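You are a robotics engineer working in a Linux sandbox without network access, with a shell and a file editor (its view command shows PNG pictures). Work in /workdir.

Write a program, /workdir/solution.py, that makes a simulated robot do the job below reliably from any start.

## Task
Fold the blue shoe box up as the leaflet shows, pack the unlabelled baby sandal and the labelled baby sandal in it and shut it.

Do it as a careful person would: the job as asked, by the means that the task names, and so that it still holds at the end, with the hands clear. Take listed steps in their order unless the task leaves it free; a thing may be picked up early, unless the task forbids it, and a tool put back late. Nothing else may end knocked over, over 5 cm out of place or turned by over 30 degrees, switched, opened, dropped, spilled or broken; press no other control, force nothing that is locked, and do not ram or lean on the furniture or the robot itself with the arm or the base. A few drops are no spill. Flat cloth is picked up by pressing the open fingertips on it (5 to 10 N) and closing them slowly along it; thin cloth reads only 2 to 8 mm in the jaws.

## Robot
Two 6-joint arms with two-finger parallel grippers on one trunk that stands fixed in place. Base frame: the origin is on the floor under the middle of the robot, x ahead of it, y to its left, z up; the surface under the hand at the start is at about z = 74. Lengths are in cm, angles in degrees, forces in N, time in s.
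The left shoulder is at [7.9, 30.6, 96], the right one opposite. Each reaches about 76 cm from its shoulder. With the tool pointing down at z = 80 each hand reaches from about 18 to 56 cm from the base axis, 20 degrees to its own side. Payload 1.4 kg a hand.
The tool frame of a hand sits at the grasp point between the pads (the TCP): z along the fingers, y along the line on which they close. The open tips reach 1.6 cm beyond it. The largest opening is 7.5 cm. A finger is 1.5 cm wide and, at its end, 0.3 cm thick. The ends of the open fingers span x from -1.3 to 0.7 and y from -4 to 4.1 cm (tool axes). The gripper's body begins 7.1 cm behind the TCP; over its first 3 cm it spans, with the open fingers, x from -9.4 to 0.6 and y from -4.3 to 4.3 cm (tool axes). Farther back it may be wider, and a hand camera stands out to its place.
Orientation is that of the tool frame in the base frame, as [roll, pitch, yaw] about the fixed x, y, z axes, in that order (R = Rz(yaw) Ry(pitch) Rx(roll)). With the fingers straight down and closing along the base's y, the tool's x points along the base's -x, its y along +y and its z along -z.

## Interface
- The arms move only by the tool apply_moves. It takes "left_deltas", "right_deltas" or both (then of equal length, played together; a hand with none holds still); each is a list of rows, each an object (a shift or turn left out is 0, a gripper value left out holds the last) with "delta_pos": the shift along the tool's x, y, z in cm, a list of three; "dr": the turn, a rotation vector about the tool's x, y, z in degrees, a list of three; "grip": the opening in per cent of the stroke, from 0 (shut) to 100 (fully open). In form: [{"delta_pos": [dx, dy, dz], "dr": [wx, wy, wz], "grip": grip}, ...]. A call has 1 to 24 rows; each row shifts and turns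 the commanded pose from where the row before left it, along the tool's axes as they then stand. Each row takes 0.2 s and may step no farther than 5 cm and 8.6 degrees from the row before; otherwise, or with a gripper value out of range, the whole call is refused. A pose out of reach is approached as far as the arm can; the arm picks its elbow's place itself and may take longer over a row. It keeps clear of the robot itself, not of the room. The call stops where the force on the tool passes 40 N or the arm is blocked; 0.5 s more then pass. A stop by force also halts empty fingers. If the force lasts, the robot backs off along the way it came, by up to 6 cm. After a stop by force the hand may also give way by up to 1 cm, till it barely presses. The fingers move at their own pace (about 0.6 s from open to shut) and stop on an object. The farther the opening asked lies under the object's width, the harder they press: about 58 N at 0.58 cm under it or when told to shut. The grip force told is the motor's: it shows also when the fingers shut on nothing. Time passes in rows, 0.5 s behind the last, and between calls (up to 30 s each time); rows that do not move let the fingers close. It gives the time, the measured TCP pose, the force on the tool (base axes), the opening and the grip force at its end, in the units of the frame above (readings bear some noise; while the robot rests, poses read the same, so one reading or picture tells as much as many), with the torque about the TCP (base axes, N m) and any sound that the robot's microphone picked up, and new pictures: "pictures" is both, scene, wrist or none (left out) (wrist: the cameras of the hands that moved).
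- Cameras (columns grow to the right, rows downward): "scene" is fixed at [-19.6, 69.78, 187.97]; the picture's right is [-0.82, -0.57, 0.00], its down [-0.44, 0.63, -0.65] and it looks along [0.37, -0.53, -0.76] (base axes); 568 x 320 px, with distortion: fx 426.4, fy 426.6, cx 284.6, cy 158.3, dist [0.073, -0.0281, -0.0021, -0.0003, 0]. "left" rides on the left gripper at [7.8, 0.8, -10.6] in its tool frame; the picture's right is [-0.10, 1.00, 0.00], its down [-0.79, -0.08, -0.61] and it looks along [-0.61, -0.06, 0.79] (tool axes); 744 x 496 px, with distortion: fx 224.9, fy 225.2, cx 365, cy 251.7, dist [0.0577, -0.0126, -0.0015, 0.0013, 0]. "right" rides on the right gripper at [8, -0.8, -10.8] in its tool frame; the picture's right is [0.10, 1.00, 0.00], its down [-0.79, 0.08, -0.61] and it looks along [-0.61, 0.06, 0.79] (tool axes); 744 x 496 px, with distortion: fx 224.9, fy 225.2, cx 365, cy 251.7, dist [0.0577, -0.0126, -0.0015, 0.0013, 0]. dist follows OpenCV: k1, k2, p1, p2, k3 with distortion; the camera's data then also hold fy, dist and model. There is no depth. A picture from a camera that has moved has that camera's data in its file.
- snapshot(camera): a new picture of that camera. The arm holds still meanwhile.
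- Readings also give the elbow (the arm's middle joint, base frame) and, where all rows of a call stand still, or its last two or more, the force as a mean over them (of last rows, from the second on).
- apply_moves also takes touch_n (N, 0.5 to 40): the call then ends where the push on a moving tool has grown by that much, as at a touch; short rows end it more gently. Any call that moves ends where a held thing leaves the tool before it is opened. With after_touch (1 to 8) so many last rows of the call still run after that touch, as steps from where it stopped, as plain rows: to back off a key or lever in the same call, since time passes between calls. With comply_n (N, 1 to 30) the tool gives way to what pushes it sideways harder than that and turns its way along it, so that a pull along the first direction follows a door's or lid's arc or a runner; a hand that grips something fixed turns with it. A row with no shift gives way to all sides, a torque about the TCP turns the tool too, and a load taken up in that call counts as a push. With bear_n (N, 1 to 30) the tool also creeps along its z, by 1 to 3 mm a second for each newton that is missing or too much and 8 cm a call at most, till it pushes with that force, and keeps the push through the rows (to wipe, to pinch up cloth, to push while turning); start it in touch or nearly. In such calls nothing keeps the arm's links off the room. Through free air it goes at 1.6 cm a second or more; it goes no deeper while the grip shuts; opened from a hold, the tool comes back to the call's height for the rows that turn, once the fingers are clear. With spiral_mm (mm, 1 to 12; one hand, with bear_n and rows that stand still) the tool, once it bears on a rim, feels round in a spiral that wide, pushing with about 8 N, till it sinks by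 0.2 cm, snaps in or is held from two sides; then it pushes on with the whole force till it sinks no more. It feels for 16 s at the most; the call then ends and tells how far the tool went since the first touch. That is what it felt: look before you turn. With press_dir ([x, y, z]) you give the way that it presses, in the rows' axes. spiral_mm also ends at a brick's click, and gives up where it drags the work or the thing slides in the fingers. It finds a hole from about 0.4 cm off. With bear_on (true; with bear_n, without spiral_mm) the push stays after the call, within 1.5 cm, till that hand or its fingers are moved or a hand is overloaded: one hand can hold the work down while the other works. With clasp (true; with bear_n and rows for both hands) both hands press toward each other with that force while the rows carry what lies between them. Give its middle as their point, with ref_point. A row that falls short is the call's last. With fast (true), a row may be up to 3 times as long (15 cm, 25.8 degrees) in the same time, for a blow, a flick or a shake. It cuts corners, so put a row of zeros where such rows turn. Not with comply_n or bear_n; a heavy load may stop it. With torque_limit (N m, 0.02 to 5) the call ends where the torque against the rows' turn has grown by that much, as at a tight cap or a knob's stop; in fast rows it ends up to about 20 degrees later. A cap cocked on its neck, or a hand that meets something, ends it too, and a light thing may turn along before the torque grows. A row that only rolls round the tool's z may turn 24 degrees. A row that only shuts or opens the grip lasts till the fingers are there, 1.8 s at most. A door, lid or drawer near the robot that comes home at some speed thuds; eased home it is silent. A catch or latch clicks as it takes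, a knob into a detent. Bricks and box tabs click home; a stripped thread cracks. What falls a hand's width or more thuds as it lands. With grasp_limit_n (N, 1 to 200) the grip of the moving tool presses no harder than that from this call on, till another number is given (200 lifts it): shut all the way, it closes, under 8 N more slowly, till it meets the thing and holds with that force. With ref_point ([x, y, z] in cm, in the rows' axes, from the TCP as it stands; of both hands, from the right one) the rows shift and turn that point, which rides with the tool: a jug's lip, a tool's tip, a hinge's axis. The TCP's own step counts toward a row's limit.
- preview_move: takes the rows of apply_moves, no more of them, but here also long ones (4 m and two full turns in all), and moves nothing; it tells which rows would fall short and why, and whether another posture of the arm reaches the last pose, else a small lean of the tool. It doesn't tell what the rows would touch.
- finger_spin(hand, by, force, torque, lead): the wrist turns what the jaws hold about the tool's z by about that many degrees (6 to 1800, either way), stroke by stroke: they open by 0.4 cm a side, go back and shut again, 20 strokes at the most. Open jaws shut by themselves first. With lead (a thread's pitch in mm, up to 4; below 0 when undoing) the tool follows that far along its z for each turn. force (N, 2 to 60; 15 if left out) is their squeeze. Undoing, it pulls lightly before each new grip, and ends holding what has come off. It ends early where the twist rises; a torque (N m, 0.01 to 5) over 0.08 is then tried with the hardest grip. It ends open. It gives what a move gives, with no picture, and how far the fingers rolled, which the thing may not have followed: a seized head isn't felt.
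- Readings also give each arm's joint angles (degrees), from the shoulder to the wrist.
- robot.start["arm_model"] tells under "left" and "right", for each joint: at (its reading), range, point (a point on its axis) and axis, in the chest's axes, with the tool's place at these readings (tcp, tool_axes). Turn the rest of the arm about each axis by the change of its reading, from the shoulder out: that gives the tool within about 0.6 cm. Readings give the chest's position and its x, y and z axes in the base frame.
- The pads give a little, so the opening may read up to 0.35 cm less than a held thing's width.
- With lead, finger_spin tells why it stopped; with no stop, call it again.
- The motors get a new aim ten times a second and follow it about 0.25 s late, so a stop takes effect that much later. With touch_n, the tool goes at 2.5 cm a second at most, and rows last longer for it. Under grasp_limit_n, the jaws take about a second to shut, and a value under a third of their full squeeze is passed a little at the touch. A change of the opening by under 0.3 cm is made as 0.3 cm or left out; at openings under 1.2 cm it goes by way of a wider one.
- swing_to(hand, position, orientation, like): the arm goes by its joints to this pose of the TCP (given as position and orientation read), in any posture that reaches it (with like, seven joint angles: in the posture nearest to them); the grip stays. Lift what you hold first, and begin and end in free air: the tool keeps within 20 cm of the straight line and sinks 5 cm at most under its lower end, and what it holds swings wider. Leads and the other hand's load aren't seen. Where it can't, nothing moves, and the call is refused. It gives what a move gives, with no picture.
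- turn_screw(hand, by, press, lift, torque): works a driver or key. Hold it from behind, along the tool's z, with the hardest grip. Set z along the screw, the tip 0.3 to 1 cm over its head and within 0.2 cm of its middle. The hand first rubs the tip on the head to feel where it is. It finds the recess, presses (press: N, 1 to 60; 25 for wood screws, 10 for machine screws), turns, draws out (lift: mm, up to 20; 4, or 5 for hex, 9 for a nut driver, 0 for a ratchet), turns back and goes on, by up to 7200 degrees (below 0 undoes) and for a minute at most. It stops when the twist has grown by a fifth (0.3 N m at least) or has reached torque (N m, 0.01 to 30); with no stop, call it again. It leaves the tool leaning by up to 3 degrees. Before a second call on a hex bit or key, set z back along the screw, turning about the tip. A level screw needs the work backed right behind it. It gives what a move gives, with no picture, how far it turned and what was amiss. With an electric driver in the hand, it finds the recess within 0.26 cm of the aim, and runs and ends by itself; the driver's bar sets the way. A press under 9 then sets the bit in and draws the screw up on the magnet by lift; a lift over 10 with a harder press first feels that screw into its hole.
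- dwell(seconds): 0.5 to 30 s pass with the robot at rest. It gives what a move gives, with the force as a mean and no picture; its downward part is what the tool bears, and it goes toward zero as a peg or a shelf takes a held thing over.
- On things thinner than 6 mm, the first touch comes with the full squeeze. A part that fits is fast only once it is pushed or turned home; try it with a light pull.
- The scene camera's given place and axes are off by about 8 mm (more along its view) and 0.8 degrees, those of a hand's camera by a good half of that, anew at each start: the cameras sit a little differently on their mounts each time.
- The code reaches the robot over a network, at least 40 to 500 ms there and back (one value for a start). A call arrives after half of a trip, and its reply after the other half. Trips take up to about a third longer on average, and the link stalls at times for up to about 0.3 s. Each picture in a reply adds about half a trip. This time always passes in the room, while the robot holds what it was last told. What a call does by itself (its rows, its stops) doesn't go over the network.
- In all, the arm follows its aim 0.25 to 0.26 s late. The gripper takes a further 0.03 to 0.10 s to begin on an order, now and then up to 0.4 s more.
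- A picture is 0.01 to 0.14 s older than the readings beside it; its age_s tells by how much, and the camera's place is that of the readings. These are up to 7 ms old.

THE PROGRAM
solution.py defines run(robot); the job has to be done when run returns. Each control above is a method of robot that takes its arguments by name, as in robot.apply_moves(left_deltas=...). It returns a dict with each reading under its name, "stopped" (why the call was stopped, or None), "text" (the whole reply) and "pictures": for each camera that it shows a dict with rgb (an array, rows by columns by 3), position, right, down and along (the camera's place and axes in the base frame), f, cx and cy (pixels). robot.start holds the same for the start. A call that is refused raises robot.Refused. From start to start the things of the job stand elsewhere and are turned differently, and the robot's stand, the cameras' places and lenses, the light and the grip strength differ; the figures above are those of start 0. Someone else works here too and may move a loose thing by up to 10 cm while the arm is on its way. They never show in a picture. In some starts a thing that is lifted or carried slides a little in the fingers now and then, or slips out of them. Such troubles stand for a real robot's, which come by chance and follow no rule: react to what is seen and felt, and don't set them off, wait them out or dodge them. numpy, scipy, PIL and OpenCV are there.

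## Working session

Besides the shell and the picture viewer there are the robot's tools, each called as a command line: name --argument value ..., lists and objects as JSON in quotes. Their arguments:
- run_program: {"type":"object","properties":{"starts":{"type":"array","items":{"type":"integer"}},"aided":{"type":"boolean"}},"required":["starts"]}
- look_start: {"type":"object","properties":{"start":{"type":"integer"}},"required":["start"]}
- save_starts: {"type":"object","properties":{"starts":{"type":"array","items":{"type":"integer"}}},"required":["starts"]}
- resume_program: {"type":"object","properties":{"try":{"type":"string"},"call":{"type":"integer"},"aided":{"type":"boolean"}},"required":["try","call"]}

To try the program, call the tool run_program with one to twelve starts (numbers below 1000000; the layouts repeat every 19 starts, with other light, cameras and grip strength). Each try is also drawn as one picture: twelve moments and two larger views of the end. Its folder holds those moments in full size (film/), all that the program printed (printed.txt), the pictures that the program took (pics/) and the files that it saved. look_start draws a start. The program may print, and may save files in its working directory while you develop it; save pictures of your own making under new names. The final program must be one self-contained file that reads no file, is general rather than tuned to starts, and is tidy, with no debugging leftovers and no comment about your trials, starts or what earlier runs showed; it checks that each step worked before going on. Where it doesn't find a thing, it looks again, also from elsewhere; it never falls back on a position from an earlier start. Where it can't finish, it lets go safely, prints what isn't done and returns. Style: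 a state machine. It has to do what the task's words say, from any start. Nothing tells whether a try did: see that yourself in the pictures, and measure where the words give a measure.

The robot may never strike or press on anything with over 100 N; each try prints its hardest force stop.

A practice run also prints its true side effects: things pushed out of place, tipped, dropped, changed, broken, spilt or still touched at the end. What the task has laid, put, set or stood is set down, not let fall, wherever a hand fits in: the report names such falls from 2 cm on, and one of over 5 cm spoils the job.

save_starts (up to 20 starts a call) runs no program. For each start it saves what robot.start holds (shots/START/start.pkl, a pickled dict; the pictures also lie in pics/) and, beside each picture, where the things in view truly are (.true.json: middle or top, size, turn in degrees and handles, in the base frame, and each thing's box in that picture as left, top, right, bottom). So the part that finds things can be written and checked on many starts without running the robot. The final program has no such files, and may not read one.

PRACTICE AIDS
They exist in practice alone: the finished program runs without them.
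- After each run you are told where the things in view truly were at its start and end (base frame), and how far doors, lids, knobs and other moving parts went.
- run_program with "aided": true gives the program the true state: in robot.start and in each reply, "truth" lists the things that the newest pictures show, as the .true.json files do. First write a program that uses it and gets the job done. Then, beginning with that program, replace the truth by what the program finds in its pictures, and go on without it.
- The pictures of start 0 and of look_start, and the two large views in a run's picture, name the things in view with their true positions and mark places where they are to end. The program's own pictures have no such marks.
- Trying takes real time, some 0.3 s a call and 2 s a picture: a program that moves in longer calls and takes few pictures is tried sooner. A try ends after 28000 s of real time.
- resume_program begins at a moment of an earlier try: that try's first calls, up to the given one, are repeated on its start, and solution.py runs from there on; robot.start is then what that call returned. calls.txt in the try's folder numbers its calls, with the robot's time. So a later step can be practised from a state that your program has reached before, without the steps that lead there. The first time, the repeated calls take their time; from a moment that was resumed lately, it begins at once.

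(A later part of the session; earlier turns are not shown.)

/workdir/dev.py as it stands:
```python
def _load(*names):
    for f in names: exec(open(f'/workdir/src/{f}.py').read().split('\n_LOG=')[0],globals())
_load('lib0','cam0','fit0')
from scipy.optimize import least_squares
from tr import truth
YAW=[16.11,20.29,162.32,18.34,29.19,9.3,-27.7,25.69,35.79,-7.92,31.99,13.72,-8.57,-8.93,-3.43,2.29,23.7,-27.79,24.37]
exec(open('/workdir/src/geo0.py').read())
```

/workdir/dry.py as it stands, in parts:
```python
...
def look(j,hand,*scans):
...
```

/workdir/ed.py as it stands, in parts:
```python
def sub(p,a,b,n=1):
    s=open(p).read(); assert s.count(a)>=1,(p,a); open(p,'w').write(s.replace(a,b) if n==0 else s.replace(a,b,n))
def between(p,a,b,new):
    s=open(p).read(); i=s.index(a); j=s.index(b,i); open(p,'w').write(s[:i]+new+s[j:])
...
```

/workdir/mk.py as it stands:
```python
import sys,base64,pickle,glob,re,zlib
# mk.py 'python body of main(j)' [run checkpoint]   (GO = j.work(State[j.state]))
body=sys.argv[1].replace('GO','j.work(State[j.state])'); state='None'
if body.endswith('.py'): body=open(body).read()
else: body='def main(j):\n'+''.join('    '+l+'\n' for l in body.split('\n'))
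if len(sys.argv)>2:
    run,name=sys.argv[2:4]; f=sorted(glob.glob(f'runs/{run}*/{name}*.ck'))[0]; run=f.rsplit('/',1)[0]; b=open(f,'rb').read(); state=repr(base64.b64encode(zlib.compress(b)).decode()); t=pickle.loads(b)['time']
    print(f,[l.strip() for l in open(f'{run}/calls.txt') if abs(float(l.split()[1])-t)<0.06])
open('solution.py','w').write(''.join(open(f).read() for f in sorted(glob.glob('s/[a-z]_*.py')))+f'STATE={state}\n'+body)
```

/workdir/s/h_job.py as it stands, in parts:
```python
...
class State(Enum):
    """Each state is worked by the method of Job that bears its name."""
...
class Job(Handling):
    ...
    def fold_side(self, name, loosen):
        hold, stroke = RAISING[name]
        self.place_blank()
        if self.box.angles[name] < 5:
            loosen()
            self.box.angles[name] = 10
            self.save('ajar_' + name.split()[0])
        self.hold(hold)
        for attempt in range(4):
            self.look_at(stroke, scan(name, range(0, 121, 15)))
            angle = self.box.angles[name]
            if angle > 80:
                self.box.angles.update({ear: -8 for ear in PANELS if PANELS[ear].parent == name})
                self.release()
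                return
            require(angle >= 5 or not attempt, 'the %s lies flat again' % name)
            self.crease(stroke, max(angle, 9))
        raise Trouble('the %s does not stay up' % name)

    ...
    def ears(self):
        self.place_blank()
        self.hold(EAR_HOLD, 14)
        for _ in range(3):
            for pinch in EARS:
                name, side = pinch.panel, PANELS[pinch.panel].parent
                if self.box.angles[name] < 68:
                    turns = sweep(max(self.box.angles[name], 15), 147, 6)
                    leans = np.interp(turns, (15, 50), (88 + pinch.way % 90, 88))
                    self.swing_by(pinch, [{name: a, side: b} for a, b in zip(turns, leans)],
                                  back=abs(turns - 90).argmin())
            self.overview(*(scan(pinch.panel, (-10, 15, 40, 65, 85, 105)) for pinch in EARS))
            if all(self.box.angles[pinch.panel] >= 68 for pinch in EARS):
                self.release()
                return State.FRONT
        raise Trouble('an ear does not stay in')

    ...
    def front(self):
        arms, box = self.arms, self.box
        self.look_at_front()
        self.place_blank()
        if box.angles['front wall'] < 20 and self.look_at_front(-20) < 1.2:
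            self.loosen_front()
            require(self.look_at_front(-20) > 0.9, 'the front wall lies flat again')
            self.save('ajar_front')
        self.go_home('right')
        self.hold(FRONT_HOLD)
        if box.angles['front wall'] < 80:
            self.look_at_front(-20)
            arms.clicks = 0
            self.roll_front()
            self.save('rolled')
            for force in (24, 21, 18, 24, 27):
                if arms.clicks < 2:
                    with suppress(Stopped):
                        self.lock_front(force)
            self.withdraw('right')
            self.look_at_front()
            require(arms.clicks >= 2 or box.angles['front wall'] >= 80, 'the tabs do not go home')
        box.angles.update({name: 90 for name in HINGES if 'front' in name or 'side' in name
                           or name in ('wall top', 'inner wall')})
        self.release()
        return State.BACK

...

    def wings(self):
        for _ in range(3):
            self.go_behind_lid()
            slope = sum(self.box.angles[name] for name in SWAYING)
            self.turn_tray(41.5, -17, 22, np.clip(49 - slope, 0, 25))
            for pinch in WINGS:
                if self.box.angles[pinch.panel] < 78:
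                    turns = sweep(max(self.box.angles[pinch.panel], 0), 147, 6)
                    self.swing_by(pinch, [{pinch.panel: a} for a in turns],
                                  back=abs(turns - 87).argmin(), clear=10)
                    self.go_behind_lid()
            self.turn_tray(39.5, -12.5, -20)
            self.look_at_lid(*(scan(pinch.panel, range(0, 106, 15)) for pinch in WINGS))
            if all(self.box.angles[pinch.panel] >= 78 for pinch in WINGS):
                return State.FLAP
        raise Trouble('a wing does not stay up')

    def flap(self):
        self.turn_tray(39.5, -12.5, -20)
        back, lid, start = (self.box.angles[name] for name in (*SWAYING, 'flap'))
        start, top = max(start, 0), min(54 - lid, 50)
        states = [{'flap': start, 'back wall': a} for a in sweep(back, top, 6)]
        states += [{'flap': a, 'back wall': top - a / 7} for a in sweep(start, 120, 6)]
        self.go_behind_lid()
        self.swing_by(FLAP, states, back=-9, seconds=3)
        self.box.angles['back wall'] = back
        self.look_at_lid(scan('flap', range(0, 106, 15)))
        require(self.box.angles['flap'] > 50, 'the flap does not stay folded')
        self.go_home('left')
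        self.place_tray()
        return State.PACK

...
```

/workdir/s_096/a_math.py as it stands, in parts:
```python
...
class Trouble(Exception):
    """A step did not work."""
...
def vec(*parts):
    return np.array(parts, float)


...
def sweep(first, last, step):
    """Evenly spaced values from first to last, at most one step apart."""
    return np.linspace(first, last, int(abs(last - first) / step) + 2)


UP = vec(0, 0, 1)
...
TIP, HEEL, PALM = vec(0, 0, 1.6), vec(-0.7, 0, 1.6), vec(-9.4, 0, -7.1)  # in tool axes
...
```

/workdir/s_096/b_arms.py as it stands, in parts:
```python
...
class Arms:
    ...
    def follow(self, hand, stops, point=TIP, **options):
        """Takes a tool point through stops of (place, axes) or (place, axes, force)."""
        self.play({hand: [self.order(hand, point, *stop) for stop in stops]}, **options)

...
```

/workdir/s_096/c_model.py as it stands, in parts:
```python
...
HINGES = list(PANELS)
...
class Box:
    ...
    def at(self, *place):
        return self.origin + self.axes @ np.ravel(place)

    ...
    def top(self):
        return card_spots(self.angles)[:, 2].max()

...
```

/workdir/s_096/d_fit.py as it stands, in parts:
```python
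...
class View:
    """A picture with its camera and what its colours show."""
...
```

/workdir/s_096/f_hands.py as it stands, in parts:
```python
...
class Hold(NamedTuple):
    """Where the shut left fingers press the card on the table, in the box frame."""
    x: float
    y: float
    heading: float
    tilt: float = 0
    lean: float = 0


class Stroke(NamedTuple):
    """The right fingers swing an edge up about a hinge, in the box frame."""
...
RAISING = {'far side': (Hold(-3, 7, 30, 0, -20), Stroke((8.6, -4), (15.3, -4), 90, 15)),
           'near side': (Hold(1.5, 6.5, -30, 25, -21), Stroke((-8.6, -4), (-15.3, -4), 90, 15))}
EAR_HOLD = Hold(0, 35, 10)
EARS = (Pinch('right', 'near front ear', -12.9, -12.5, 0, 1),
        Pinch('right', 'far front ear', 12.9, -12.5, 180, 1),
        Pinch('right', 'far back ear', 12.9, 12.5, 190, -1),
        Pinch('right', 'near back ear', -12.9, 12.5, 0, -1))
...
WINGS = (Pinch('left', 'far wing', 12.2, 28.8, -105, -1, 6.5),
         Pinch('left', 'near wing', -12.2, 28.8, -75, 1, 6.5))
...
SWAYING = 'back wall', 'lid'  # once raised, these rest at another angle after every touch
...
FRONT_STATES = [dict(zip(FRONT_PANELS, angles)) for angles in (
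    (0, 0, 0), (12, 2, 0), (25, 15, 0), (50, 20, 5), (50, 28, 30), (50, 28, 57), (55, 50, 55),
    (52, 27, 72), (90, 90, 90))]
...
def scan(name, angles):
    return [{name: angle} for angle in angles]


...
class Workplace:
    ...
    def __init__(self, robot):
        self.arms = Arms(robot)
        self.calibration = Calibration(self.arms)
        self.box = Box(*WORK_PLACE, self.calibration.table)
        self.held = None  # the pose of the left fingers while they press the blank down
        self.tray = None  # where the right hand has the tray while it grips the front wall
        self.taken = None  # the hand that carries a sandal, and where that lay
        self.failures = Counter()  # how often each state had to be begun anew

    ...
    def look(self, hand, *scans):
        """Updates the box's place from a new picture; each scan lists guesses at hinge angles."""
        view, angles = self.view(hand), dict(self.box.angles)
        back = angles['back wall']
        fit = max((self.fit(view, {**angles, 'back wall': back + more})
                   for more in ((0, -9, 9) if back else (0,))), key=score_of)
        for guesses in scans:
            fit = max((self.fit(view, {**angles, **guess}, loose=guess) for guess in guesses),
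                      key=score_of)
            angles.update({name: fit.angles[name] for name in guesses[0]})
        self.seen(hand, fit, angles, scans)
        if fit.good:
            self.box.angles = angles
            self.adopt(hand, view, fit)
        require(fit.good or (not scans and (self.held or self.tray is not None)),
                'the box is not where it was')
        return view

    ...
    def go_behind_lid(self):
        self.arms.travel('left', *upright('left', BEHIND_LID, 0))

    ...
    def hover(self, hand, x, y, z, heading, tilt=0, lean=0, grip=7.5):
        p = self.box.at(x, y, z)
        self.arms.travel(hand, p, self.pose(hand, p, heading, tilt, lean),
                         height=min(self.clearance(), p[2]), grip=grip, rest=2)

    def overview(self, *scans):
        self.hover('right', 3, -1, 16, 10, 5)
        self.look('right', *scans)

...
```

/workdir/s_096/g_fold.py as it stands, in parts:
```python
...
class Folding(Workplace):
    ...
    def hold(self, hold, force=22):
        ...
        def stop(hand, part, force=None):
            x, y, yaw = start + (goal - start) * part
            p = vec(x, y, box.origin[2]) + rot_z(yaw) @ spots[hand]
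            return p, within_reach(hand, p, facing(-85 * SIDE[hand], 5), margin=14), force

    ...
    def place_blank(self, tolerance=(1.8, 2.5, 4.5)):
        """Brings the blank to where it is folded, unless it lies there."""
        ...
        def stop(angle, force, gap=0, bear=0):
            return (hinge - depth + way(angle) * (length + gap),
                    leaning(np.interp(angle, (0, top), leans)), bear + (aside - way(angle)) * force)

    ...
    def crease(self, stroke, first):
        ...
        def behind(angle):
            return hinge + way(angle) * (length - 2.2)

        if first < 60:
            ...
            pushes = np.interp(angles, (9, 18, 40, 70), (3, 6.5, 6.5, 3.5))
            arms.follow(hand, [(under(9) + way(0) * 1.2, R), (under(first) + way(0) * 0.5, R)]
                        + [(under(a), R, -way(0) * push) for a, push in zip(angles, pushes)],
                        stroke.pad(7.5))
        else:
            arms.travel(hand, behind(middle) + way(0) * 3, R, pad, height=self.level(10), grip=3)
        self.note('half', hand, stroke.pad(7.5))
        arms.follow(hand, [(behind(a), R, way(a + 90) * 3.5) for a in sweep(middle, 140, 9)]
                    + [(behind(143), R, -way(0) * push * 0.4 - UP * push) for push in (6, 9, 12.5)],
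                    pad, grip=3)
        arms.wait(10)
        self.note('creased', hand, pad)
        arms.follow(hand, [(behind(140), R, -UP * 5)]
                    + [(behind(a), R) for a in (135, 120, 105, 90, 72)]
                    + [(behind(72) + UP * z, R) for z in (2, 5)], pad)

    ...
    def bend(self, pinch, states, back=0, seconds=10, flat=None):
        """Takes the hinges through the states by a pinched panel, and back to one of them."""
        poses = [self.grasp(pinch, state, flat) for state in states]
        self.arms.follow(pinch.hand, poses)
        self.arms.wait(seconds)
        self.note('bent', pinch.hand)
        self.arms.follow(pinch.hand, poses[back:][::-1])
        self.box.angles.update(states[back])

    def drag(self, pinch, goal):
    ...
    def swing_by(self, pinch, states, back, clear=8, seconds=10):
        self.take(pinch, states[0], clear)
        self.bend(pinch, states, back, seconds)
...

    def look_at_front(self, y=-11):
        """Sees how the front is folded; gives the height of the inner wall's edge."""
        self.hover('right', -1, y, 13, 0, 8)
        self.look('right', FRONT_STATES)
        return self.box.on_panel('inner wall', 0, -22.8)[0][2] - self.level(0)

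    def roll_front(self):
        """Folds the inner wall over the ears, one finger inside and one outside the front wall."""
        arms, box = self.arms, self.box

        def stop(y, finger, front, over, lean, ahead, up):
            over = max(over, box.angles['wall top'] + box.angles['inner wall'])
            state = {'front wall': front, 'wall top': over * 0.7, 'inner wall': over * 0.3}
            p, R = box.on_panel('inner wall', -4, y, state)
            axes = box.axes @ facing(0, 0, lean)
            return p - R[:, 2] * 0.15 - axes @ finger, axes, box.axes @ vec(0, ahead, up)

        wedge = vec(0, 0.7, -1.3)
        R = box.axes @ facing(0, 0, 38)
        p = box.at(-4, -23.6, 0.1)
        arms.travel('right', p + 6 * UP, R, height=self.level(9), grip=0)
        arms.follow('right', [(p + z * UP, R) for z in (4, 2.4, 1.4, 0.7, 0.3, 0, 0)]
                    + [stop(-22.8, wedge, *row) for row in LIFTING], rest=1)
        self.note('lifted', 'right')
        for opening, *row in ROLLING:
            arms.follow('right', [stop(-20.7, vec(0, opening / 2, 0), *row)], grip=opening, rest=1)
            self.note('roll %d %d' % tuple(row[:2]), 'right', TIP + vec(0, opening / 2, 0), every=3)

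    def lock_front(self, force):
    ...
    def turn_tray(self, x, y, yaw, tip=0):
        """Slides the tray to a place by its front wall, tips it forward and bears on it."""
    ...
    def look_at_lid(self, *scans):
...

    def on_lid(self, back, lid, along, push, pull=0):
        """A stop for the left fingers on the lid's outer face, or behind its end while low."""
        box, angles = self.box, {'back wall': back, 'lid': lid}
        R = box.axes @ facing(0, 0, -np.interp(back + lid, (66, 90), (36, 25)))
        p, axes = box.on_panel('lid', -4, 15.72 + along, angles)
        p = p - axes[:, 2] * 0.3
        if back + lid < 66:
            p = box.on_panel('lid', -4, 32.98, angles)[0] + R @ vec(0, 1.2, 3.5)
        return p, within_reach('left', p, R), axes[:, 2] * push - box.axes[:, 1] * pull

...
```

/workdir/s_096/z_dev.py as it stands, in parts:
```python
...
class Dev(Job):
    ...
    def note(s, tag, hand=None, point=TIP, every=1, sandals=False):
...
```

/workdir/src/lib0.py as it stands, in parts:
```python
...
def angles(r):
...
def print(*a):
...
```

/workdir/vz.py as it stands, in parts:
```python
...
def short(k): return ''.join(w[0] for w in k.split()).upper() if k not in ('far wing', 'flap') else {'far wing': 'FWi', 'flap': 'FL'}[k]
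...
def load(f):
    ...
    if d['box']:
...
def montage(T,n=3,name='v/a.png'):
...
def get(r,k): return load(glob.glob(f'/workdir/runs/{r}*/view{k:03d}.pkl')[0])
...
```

View /workdir/v/a.png

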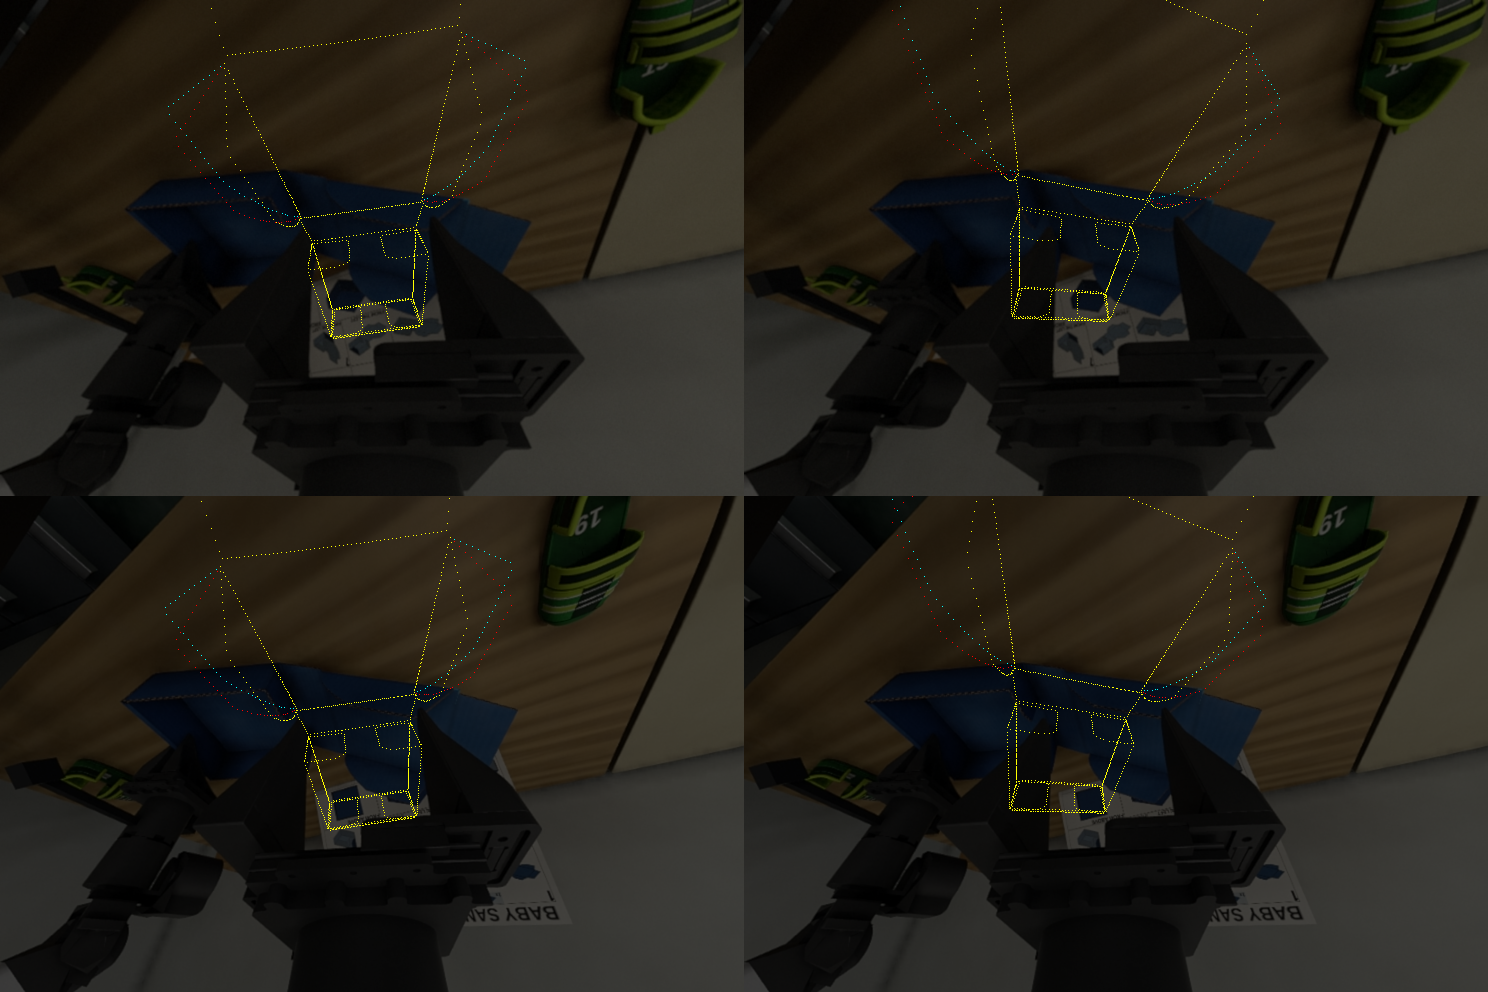

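```bash
cd /workdir && cp -r s s_102 && cat > e1.py <<'E'
from ed import *
# firmer crease of the near side, second crease nearer to the hinge
sub(F,'''    heading: float
    tilt: float = 0

    @property
    def length''','''    heading: float
    tilt: float = 0
    press: float = 12.5  # the force that sets the crease

    @property
    def length''')
sub(F,'''           'near side': (Hold(1.5, 6.5, -30, 25, -21), Stroke((-8.6, -4), (-15.3, -4), 90, 15))}''',
'''           'near side': (Hold(1.5, 6.5, -30, 25, -21), Stroke((-8.6, -4), (-15.3, -4), 90, 15, 15))}''')
sub(G,'''            return hinge + way(angle) * (length - 2.2)
''','''            return hinge + way(angle) * (length - (2.2 if first < 60 else 2.9))
''')
sub(G,'''                    + [(behind(143), R, -way(0) * push * 0.4 - UP * push) for push in (6, 9, 12.5)],
                    pad, grip=3)''','''                    + [(behind(143), R, -(way(0) * 0.4 + UP) * push)
                       for push in sweep(6, stroke.press, 3.3)], pad, grip=3)''')
sub(H,'''            if angle > 80:
''','''            if angle > (83.5 if attempt < 2 else 80):
''')
# inner wall caught on the ears
sub(G,'''            arms.follow('right', [stop(-20.7, vec(0, opening / 2, 0), *row)], grip=opening, rest=1)
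            self.note('roll %d %d' % tuple(row[:2]), 'right', TIP + vec(0, opening / 2, 0), every=3)
''','''            p, R, push = stop(-20.7, vec(0, opening / 2, 0), *row)
            for more in (0, 4, 8, 12):  # the inner wall can catch on the ears
                arms.follow('right', [(p, R, push - more * UP)], grip=opening, rest=1)
                self.note('roll %d %d +%d up %.1f' % (*row[:2], more, arms.at('right')[2] - p[2]), 'right', TIP + vec(0, opening / 2, 0))
                if arms.at('right')[2] < p[2] + 1.2:
                    break
''')
sub(G,'''    def look_at_front(self, y=-11):
        """Sees how the front is folded; gives the height of the inner wall's edge."""
        self.hover('right', -1, y, 13, 0, 8)
        self.look('right', FRONT_STATES)''','''    def look_at_front(self, y=-11, scans=()):
        """Sees how the front is folded; gives the height of the inner wall's edge."""
        self.hover('right', -1, y, 13, 0, 8)
        self.look('right', FRONT_STATES, *scans)''')
sub(H,'''        self.look_at_front()
        self.place_blank()
''','''        leaning = [scan('near side', (88, 70)), FRONT_STATES]
        self.look_at_front(scans=leaning if self.failures[State.FRONT] else ())
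        self.place_blank()
''')
# wings
sub(G,'''    def on_lid(self''','''    def wings_stand(self):
        """Looks at the wings from behind the lid, where no two angles have the same outline."""
        scans = [scan(pinch.panel, range(0, 106, 15)) for pinch in WINGS]
        self.turn_tray(39.5, -12.5, -20)
        self.hover('left', 0, 21, max(self.box.top() + 4, 19), -90)
        with suppress(Trouble):  # dev
            self.look('left', *scans)
        if not all(self.box.angles[pinch.panel] >= 78 for pinch in WINGS): self.look_at_lid(*scans)  # dev
        return all(self.box.angles[pinch.panel] >= 78 for pinch in WINGS)

    def on_lid(self''')
between(H,'''    def wings(self):''','''    def flap(self):''','''    def wings(self):
        if self.failures[State.WINGS] and self.wings_stand():
            return State.FLAP
        for _ in range(3):
            self.go_behind_lid()
            slope = sum(self.box.angles[name] for name in SWAYING)
            self.turn_tray(41.5, -17, 22, np.clip(49 - slope, 0, 25))
            for pinch in WINGS:
                if self.box.angles[pinch.panel] < 78:
                    turns = sweep(max(self.box.angles[pinch.panel], 0), 147, 6)
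                    self.swing_by(pinch, [{pinch.panel: a} for a in turns],
                                  back=abs(turns - 87).argmin(), clear=10)
                    self.go_behind_lid()
            if self.wings_stand():
                return State.FLAP
        raise Trouble('a wing does not stay up')

''')
E
cat ed.py; python3 e1.py; sed -n '/def wings(self)/,/def pack/p' s/h_job.py; grep -n "def sweep" -A4 s/a_math.py; cat final.py; grep -n "def top" -A5 s/c_model.py
```

```text
def sub(p,a,b,n=1):
    s=open(p).read(); assert s.count(a)>=1,(p,a); open(p,'w').write(s.replace(a,b) if n==0 else s.replace(a,b,n))
def between(p,a,b,new):
    s=open(p).read(); i=s.index(a); j=s.index(b,i); open(p,'w').write(s[:i]+new+s[j:])
A,B,C,D,E,F,G,H,Z=['s/%s.py'%n for n in 'a_math b_arms c_model d_fit e_sandal f_hands g_fold h_job z_dev'.split()]
    def wings(self):
        if self.failures[State.WINGS] and self.wings_stand():
            return State.FLAP
        for _ in range(3):
            self.go_behind_lid()
            slope = sum(self.box.angles[name] for name in SWAYING)
            self.turn_tray(41.5, -17, 22, np.clip(49 - slope, 0, 25))
            for pinch in WINGS:
                if self.box.angles[pinch.panel] < 78:
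                    turns = sweep(max(self.box.angles[pinch.panel], 0), 147, 6)
                    self.swing_by(pinch, [{pinch.panel: a} for a in turns],
                                  back=abs(turns - 87).argmin(), clear=10)
                    self.go_behind_lid()
            if self.wings_stand():
                return State.FLAP
        raise Trouble('a wing does not stay up')

    def flap(self):
        self.turn_tray(39.5, -12.5, -20)
        back, lid, start = (self.box.angles[name] for name in (*SWAYING, 'flap'))
        start, top = max(start, 0), min(54 - lid, 50)
        states = [{'flap': start, 'back wall': a} for a in sweep(back, top, 6)]
        states += [{'flap': a, 'back wall': top - a / 7} for a in sweep(start, 120, 6)]
        self.go_behind_lid()
        self.swing_by(FLAP, states, back=-9, seconds=3)
        self.box.angles['back wall'] = back
        self.look_at_lid(scan('flap', range(0, 106, 15)))
        require(self.box.angles['flap'] > 50, 'the flap does not stay folded')
        self.go_home('left')
        self.place_tray()
        return State.PACK

    def pack(self):
75:def sweep(first, last, step):
76-    """Evenly spaced values from first to last, at most one step apart."""
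77-    return np.linspace(first, last, int(abs(last - first) / step) + 2)
78-
79-
import glob,re,ast
src=''.join(open(f).read() for f in sorted(glob.glob('/workdir/s/[a-y]_*.py')))
out=[l for l in src.split('\n') if not (l.endswith('# dev') or re.match(r'\s+self\.(note|save|seen)\(',l))]
src='\n'.join(out); ast.parse(src); open('/workdir/solution.py','w').write(src)
print(len(out),'lines; longest',max(map(len,out)))
170:    def top(self):
171-        return card_spots(self.angles)[:, 2].max()
172-
173-    def on_panel(self, name, x, y, angles=None, flat=None):
174-        """Where a point of the blank is, and the axes of its panel, while one panel lies flat."""
175-        frames = panel_frames({**self.angles, **(angles or {})})
```

```bash
cd /workdir && cat > t3.py <<'E'
exec(open('vz.py').read())
for r in sorted(glob.glob('runs/09[45]*')):
    for f in sorted(glob.glob(r+'/view*.pkl')):
        d=load(f); w=d['where']; S=None
        if 'overview' in w and 'ears' in w: S={n:(-10,15,40,65,85,105) for n in HINGES if 'ear' in n.split()}
        if 'look_at_lid' in w and 'flap' in w: S={'flap':range(0,106,15)}
        if not S: continue
        v=View(d['rgb'],d['camera']); o=[]; A=dict(d['B'].angles)
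        if A['back wall']: A['back wall']=d['angles']['back wall']
        for name,G in S.items():
            G=[look(v,d['B'],{**A,name:a},{**({'back wall':5,'lid':5} if A['back wall'] else {}),name:8}) for a in G]
            b=max(G,key=score_of); alt=max((g for g in G if abs(g.angles[name]-b.angles[name])>14),key=score_of); A[name]=b.angles[name]
            o.append('%s %.0f(t%.0f) alt %.0f:%.0f'%(short(name),b.angles[name],d['angles'].get(name,-1),alt.angles[name],alt.score-b.score))
        print(r[5:],f[-7:-4],' | '.join(o))
E
time python3 t3.py
```

```text
094_start0 035 NFE 83(t86) alt -10:-1 | NBE 92(t87) alt 38:-10 | FFE 81(t83) alt 96:-26 | FBE 91(t87) alt 57:-23
094_start0 051 FL 68(t66) alt 15:-39
094_start18 038 NFE 85(t87) alt -10:-6 | NBE 94(t88) alt 35:-12 | FFE 83(t84) alt 50:-30 | FBE 92(t88) alt 40:-28
094_start18 054 FL 68(t66) alt 15:-44
094_start2 031 NFE 85(t87) alt 105:-3 | NBE 93(t88) alt 48:-15 | FFE 83(t85) alt 44:-31 | FBE 93(t89) alt 52:-25
094_start2 047 FL 70(t67) alt 30:-16
094_start6 040 NFE 85(t87) alt -10:-6 | NBE 92(t87) alt 43:-14 | FFE 82(t84) alt 97:-26 | FBE 89(t85) alt 40:-27
094_start6 054 FL 69(t66) alt 22:-35
095_start13 033 NFE 107(t87) alt 84:-6 | NBE 93(t87) alt 33:-13 | FFE 83(t84) alt 98:-25 | FBE 92(t88) alt 55:-27
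095_start13 047 FL 68(t66) alt 15:-37
095_start15 028 NFE 85(t87) alt 106:-3 | NBE 92(t87) alt 36:-17 | FFE 80(t82) alt 98:-26 | FBE 91(t88) alt 40:-30
095_start15 044 FL 70(t67) alt 30:-31
095_start2 030 NFE 85(t87) alt -10:-3 | NBE 92(t88) alt 38:-17 | FFE 83(t85) alt 41:-33 | FBE 90(t87) alt 40:-27
095_start2 046 FL 59(t68) alt 30:-9
095_start3 032 NFE 85(t87) alt -10:-7 | NBE 93(t87) alt 37:-15 | FFE 83(t84) alt 46:-29 | FBE 91(t87) alt 40:-29
095_start3 046 FL 69(t66) alt 15:-39
real	0m6.934s
user	0m6.769s
sys	0m0.243s
```

```bash
cd /workdir && cat > t3.py <<'E'
exec(open('vz.py').read())
T=[]
for r in sorted(glob.glob('runs/09[45]*')):
    n=0
    for f in sorted(glob.glob(r+'/view*.pkl')):
        d=load(f); w=d['where']; S=None
        if 'look_at_front' in w and not n: n=1; S={n:(-10,15,40,65,85,105) for n in HINGES if 'ear' in n.split()}
        if 'start0' in r and 'overview' in w and 'ears' in w: T.append(d['rgb'])
        if 'start2' in r and 'look_at_lid' in w and 'flap' in w: T.append(d['rgb'])
        if not S: continue
        v=View(d['rgb'],d['camera']); o=[]; A=dict(d['B'].angles)
        if 'start0' in r: T.append(d['rgb'])
        for name,G in S.items():
            G=[look(v,d['B'],{**A,name:a},{name:8}) for a in G]
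            b=max(G,key=score_of); alt=max((g for g in G if abs(g.angles[name]-b.angles[name])>14),key=score_of); A[name]=b.angles[name]
            o.append('%s %.0f(t%.0f) alt %.0f:%.0f'%(short(name),b.angles[name],d['angles'].get(name,-1),alt.angles[name],alt.score-b.score))
        print(r[5:],f[-7:-4],' | '.join(o))
montage(T,2)
E
time python3 t3.py
```

```text
094_start0 036 NFE -0(t86) alt 86:-8 | NBE 86(t87) alt 15:-5 | FFE 89(t83) alt 15:-37 | FBE 94(t87) alt 41:-20
094_start18 039 NFE 0(t87) alt 85:-8 | NBE 88(t88) alt -0:-8 | FFE 84(t84) alt 40:-37 | FBE 92(t88) alt 39:-27
094_start2 032 NFE 85(t87) alt 3:-9 | NBE 86(t88) alt 15:-17 | FFE 87(t85) alt 40:-27 | FBE 96(t89) alt 15:-13
094_start6 041 NFE -3(t87) alt 85:-15 | NBE 94(t87) alt -0:-12 | FFE 87(t84) alt 59:-43 | FBE 84(t85) alt 42:-26
095_start13 034 NFE 0(t87) alt 85:-24 | NBE 87(t87) alt 15:-16 | FFE 83(t84) alt 105:-19 | FBE 93(t88) alt 31:-35
095_start15 029 NFE -1(t87) alt 86:-5 | NBE 94(t87) alt 0:-10 | FFE 89(t82) alt 63:-41 | FBE 91(t88) alt 42:-23
095_start2 031 NFE 85(t87) alt 41:-10 | NBE 89(t88) alt 15:-8 | FFE 86(t85) alt 15:-39 | FBE 14(t87) alt 39:-5
095_start3 033 NFE 86(t87) alt -0:-11 | NBE 95(t87) alt 0:-12 | FFE 86(t84) alt 15:-28 | FBE 81(t87) alt 44:-29
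real	0m4.858s
user	0m4.951s
sys	0m0.068s
```

View /workdir/v/a.png

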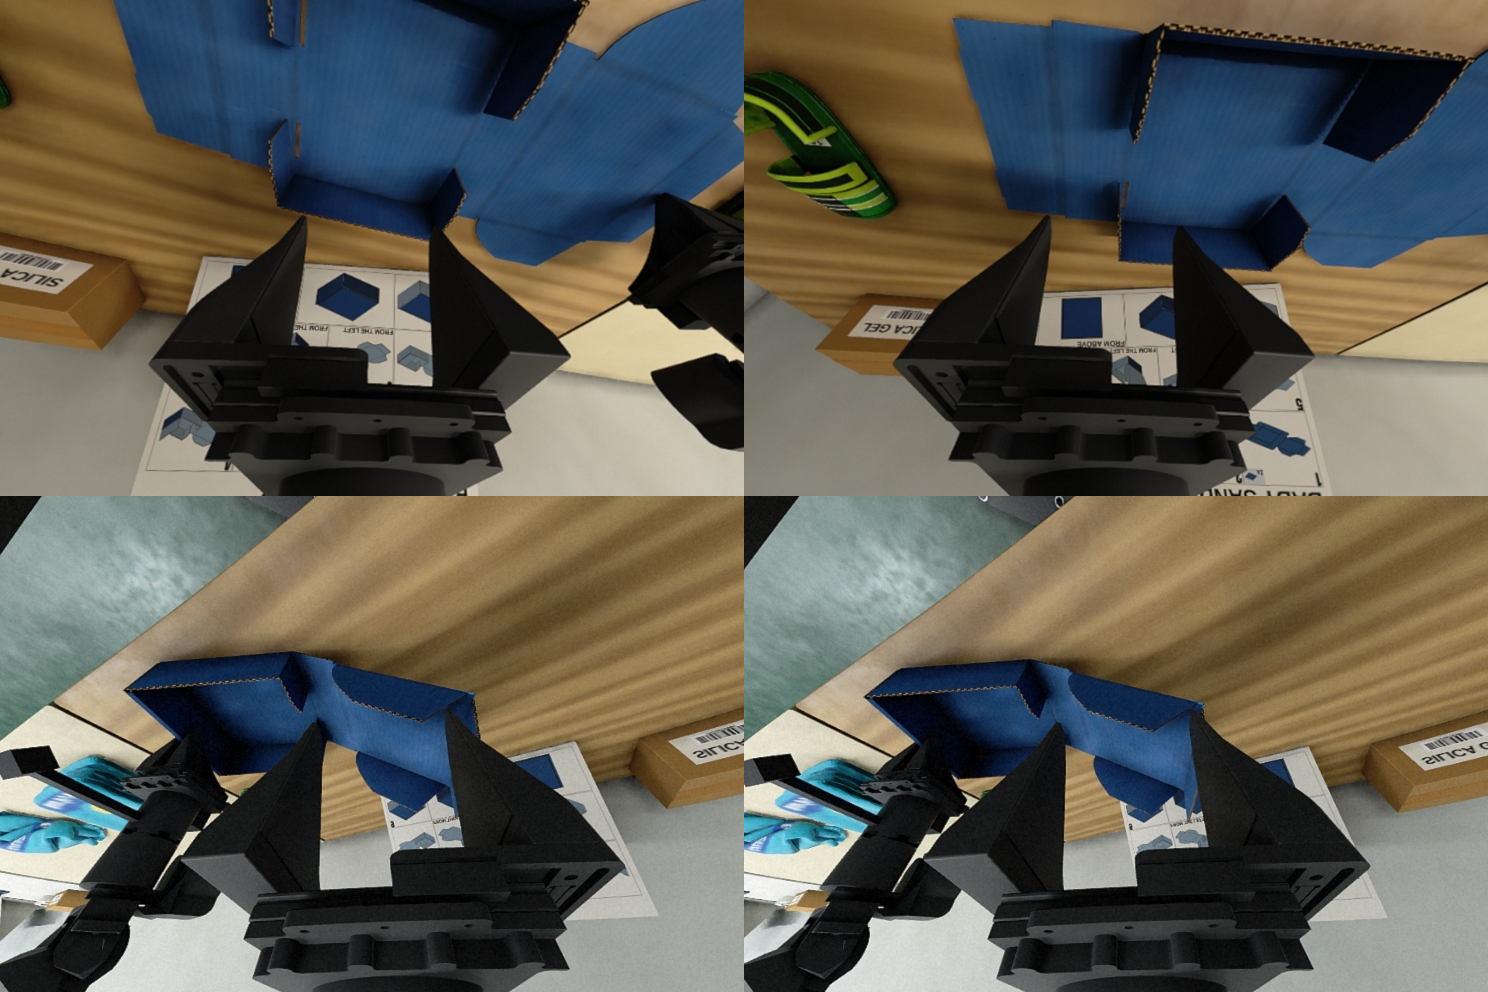

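```bash
cd /workdir && grep -h "^## bent" runs/09[345]*/log.txt | sed -E 's/.* w ([0-9.]+).*/\1/' | sort -n | uniq -c | tr '\n' ' '; cat > e2.py <<'E'
from ed import *
sub(F,'''        self.failures = Counter()''','''        self.felt = set()  # the panels that stayed in the jaws all through their folding
        self.failures = Counter()''')
sub(F,'''        """Updates the box's place from a new picture; each scan lists guesses at hinge angles."""
''','''        """Updates the box's place from a new picture; each scan lists guesses at hinge angles.

        A fold that the jaws have felt is doubted only where the picture clearly speaks against it.
        """
''')
sub(F,'''            fit = max((self.fit(view, {**angles, **guess}, loose=guess) for guess in guesses),
                      key=score_of)
''','''            felt = self.felt if self.felt.issuperset(guesses[0]) else ()
            fit = max((self.fit(view, {**angles, **guess}, loose=guess) for guess in guesses),
                      key=lambda fit: fit.score + 12 * sum(abs(fit.angles[name] - angles[name]) < 15
                                                           for name in guesses[0] if name in felt))
''')
sub(G,'''        self.note('bent', pinch.hand)
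''','''        self.note('bent', pinch.hand)
        if self.arms.width[pinch.hand] > 0.07:
            self.felt.add(pinch.panel)
''')
E
python3 e2.py; sed -n '/def look(self/,/return view/p' s/f_hands.py
```

```text
      1 0.13      11 0.14      43 0.15      42 0.16      10 0.17       2 0.18     def look(self, hand, *scans):
        """Updates the box's place from a new picture; each scan lists guesses at hinge angles.

        A fold that the jaws have felt is doubted only where the picture clearly speaks against it.
        """
        view, angles = self.view(hand), dict(self.box.angles)
        back = angles['back wall']
        fit = max((self.fit(view, {**angles, 'back wall': back + more})
                   for more in ((0, -9, 9) if back else (0,))), key=score_of)
        for guesses in scans:
            felt = self.felt if self.felt.issuperset(guesses[0]) else ()
            fit = max((self.fit(view, {**angles, **guess}, loose=guess) for guess in guesses),
                      key=lambda fit: fit.score + 12 * sum(abs(fit.angles[name] - angles[name]) < 15
                                                           for name in guesses[0] if name in felt))
            angles.update({name: fit.angles[name] for name in guesses[0]})
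        self.seen(hand, fit, angles, scans)
        if fit.good:
            self.box.angles = angles
            self.adopt(hand, view, fit)
        require(fit.good or (not scans and (self.held or self.tray is not None)),
                'the box is not where it was')
        return view
```

```bash
cd /workdir && cat > e3.py <<'E'
from ed import *
sub(F,'''        """Updates the box's place from a new picture; each scan lists guesses at hinge angles.

        A fold that the jaws have felt is doubted only where the picture clearly speaks against it.
        """
''','''        """Updates the box's place from a new picture; each scan lists guesses at hinge angles."""
''')
between(F,'''            felt = self.felt if''','''            angles.update({name: fit.angles''','''            fit = max((self.fit(view, {**angles, **guess}, loose=guess) for guess in guesses),
                      key=lambda fit: self.credit(fit, guesses[0]))
''')
sub(F,'''    def look(self, hand, *scans):''','''    def credit(self, fit, names):
        """A fit's score, with a bonus if it agrees with a fold that the jaws have felt."""
        return fit.score + 12 * all(name in self.felt
                                    and abs(fit.angles[name] - self.box.angles[name]) < 15
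                                    for name in names)

    def look(self, hand, *scans):''')
sub(H,'''        self.hold(EAR_HOLD, 14)
''','''        self.hold(EAR_HOLD, 14)
        scans = [scan(pinch.panel, (-10, 15, 40, 65, 85, 105)) for pinch in EARS]
        if self.failures[State.EARS]:
            self.overview(*scans)
''')
sub(H,'''            self.overview(*(scan(pinch.panel, (-10, 15, 40, 65, 85, 105)) for pinch in EARS))
''','''            self.overview(*scans)
''')
sub(H,'''        self.turn_tray(39.5, -12.5, -20)
        back, lid, start =''','''        self.turn_tray(39.5, -12.5, -20)
        guesses = scan('flap', range(0, 106, 15))
        if self.failures[State.FLAP]:
            self.look_at_lid(guesses)
        back, lid, start =''')
sub(H,'''        self.look_at_lid(scan('flap', range(0, 106, 15)))
''','''        self.look_at_lid(guesses)
''')
E
python3 e3.py; df -h . | tail -1; cat dry.py | head -60; python3 mk.py 'j.limit=8; GO'; time python3 dry.py 3 2>&1 | tail -15 | cut -c1-200
```

```text
/dev/vda        252G  6.8G   75G   9% /
import sys,os,pickle,numpy as np,base64,warnings
from scipy.spatial.transform import Rotation as Rot
warnings.simplefilter('ignore')
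os.makedirs('/tmp/dry',exist_ok=True); src=open('/workdir/solution.py').read(); os.chdir('/tmp/dry')
G={}; exec(compile(src,'/workdir/solution.py','exec'),G); st=int(sys.argv[1]) if len(sys.argv)>1 else 15
LIM=float(sys.argv[2]) if len(sys.argv)>2 else 1.5
sys.path.insert(0,'/workdir'); from tr import truth
import dev as D
SEQ={}; G['DRY']=True; J=G['Dev']; T=truth(st)
class FakeFit: good=sure=True; score=1
def look(j,hand,*scans):
    if scans and (scans[0] is G['LID_POSES'] or scans[0] is G['LID_STATES']): scans=()
    if scans and "wall top" in scans[0][0]:
        k=SEQ['F']=SEQ.get('F',-1)+1; j.box.angles.update(G['FRONT_STATES'][[0,0,1,1,-1][min(k,4)]]); scans=()
    for n in [n for g in scans for n in g[0]]:
        k=SEQ[n]=SEQ.get(n,-1)+1
        seq=[12,86] if "side" in n else [25] if n=="back wall" else [67] if n=="flap" else [11] if n=='wall top' else [90] if n=='lid' else [85]
        j.box.angles[n]=seq[min(k,len(seq)-1)]
    return G['View'].__new__(G['View'])
J.look=look; J.seen=lambda *a:None
def fit(j,*a,**k): f=FakeFit(); f.angles=j.box.angles; return f
J.fit=fit
def adopt(j,*a):
    if not SEQ.get('found'): SEQ['found']=1; j.box.put(j.true_box()[:3])
J.adopt=adopt if not G.get('STATE') else lambda *a:None
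J.offset_in_jaws=lambda *a:0.3
J.along_jaws=lambda *a:np.array([])
G['best_places']=lambda *a:[(0,0,0)]
C=G['Calibration']; C.add_view=lambda *a:None; C.solve=lambda s:True
SAND={}
def sandals():
    if not SAND:
        m=-1 if G['JOB'].arms.mirrored else 1
        for n,t in T.items():
            if n.endswith('baby sandal'): SAND[n]=G['Sandal'](np.array([t['centre'][0],m*t['centre'][1],74.]),m*(t['yaw']+90),82)
    return SAND
G['see_sandals']=lambda v,z:list(sandals().values())
sd=J.set_down
def set_down(j,hand,p,R,**k):
    n=min(sandals(),key=lambda n:np.linalg.norm(SAND[n].p-j.taken[1])); SAND[n]=G['Sandal'](np.r_[p[:2],74],G['bearing'](-R[:,0]),82); print('   set down',n,p.round(1)); sd(j,hand,p,R)
J.set_down=set_down
def contents(j):
    j.hover('right',0,0,15,90); return [s for s in sandals().values() if max(abs(j.box.local(s.p)))<9]
J.contents=contents
fs=J.free_spot
def free_spot(j,hand,views): return fs(j,hand,[G['View'](*j.arms.seen(j.arms.robot.start['pictures'][n])) for n in ('scene',j.arms.real(hand))])
J.free_spot=free_spot
A=G['Arms']; order=A.order
class Pose(tuple): pass
def noforce(s,hand,point,p,R,force=None):
    o=Pose(order(s,hand,point,p,R,force*np.array([1,1,0]) if os.environ.get('SLIP') and force is not None else None))
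    o.forced=order(s,hand,point,p,R,force); return o
A.order=noforce
from scipy.spatial import cKDTree
def linkgap(a,b):
    cut=lambda S:(S[0][S[1]>=9],S[1][S[1]>=9])
    return min(D.gap(cut(a),b),D.gap(a,cut(b)))
play=A.play; LAST={}
def checked(s,paths,**k):
    w=(9,); b=99
bend:1325 < swing_by:1348 < flap:1925 | card 1.1 ('left', 'f1up')
   set down unlabelled baby sandal [41.4 -5.4 76. ]
set_down:1639 < stow:1723 < pack:1952 | card 0.5 ('left', 'f1up')
   set down labelled baby sandal [ 37.8 -11.7  76. ]
set_down:1639 < stow:1723 < pack:1952 | card 0.1 ('right', 'f2up')
leave_sandal:1646 < set_down:1640 < stow:1723 | card 1.0 ('right', 'f2up')
lower_lid:1488 < shut:1961 | joint 2.3
lower_lid:1489 < shut:1961 | card 0.1 ('left', 'f1up')
tuck_flap:1513 < shut:1962 | card 0.4 ('right', 'f1up')
tuck_flap:1518 < shut:1962 | card 0.1 ('right', 'f1up')
tuck_flap:1523 < shut:1962 | card 0.1 ('left', 'f2up')
press_lid:1530 < shut:1963 | card 0.1 ('left', 'f1up')
press_lid:1534 < shut:1963 | card 0.1 ('left', 'f2up')
The sandals are packed and the box is shut.
dry ok 360 calls 877 s
real	0m15.369s
user	0m15.438s
sys	0m0.107s
```

```bash
cd /workdir && python3 dry.py 2 2>&1 | grep -E "wings|crease|dry|Not|EXC" | cut -c1-160; python3 mk.py 'j.limit=8; GO'
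```

```text
turn_tray:1429 < wings:1904 | card 1.1 ('right', 'f2up')
take:1314 < swing_by:1347 < wings:1908 | joint 1.9
bend:1325 < swing_by:1348 < wings:1908 | card 0.7 ('left', 'plate')
bend:1325 < swing_by:1348 < wings:1908 | card 0.1 ('left', 'plate')
bend:1330 < swing_by:1348 < wings:1908 | card 0.2 ('left', 'plate')
bend:1325 < swing_by:1348 < wings:1908 | card 0.7 ('left', 'plate')
bend:1325 < swing_by:1348 < wings:1908 | card 0.1 ('left', 'plate')
bend:1330 < swing_by:1348 < wings:1908 | card 0.2 ('left', 'plate')
dry ok 342 calls 862 s
```

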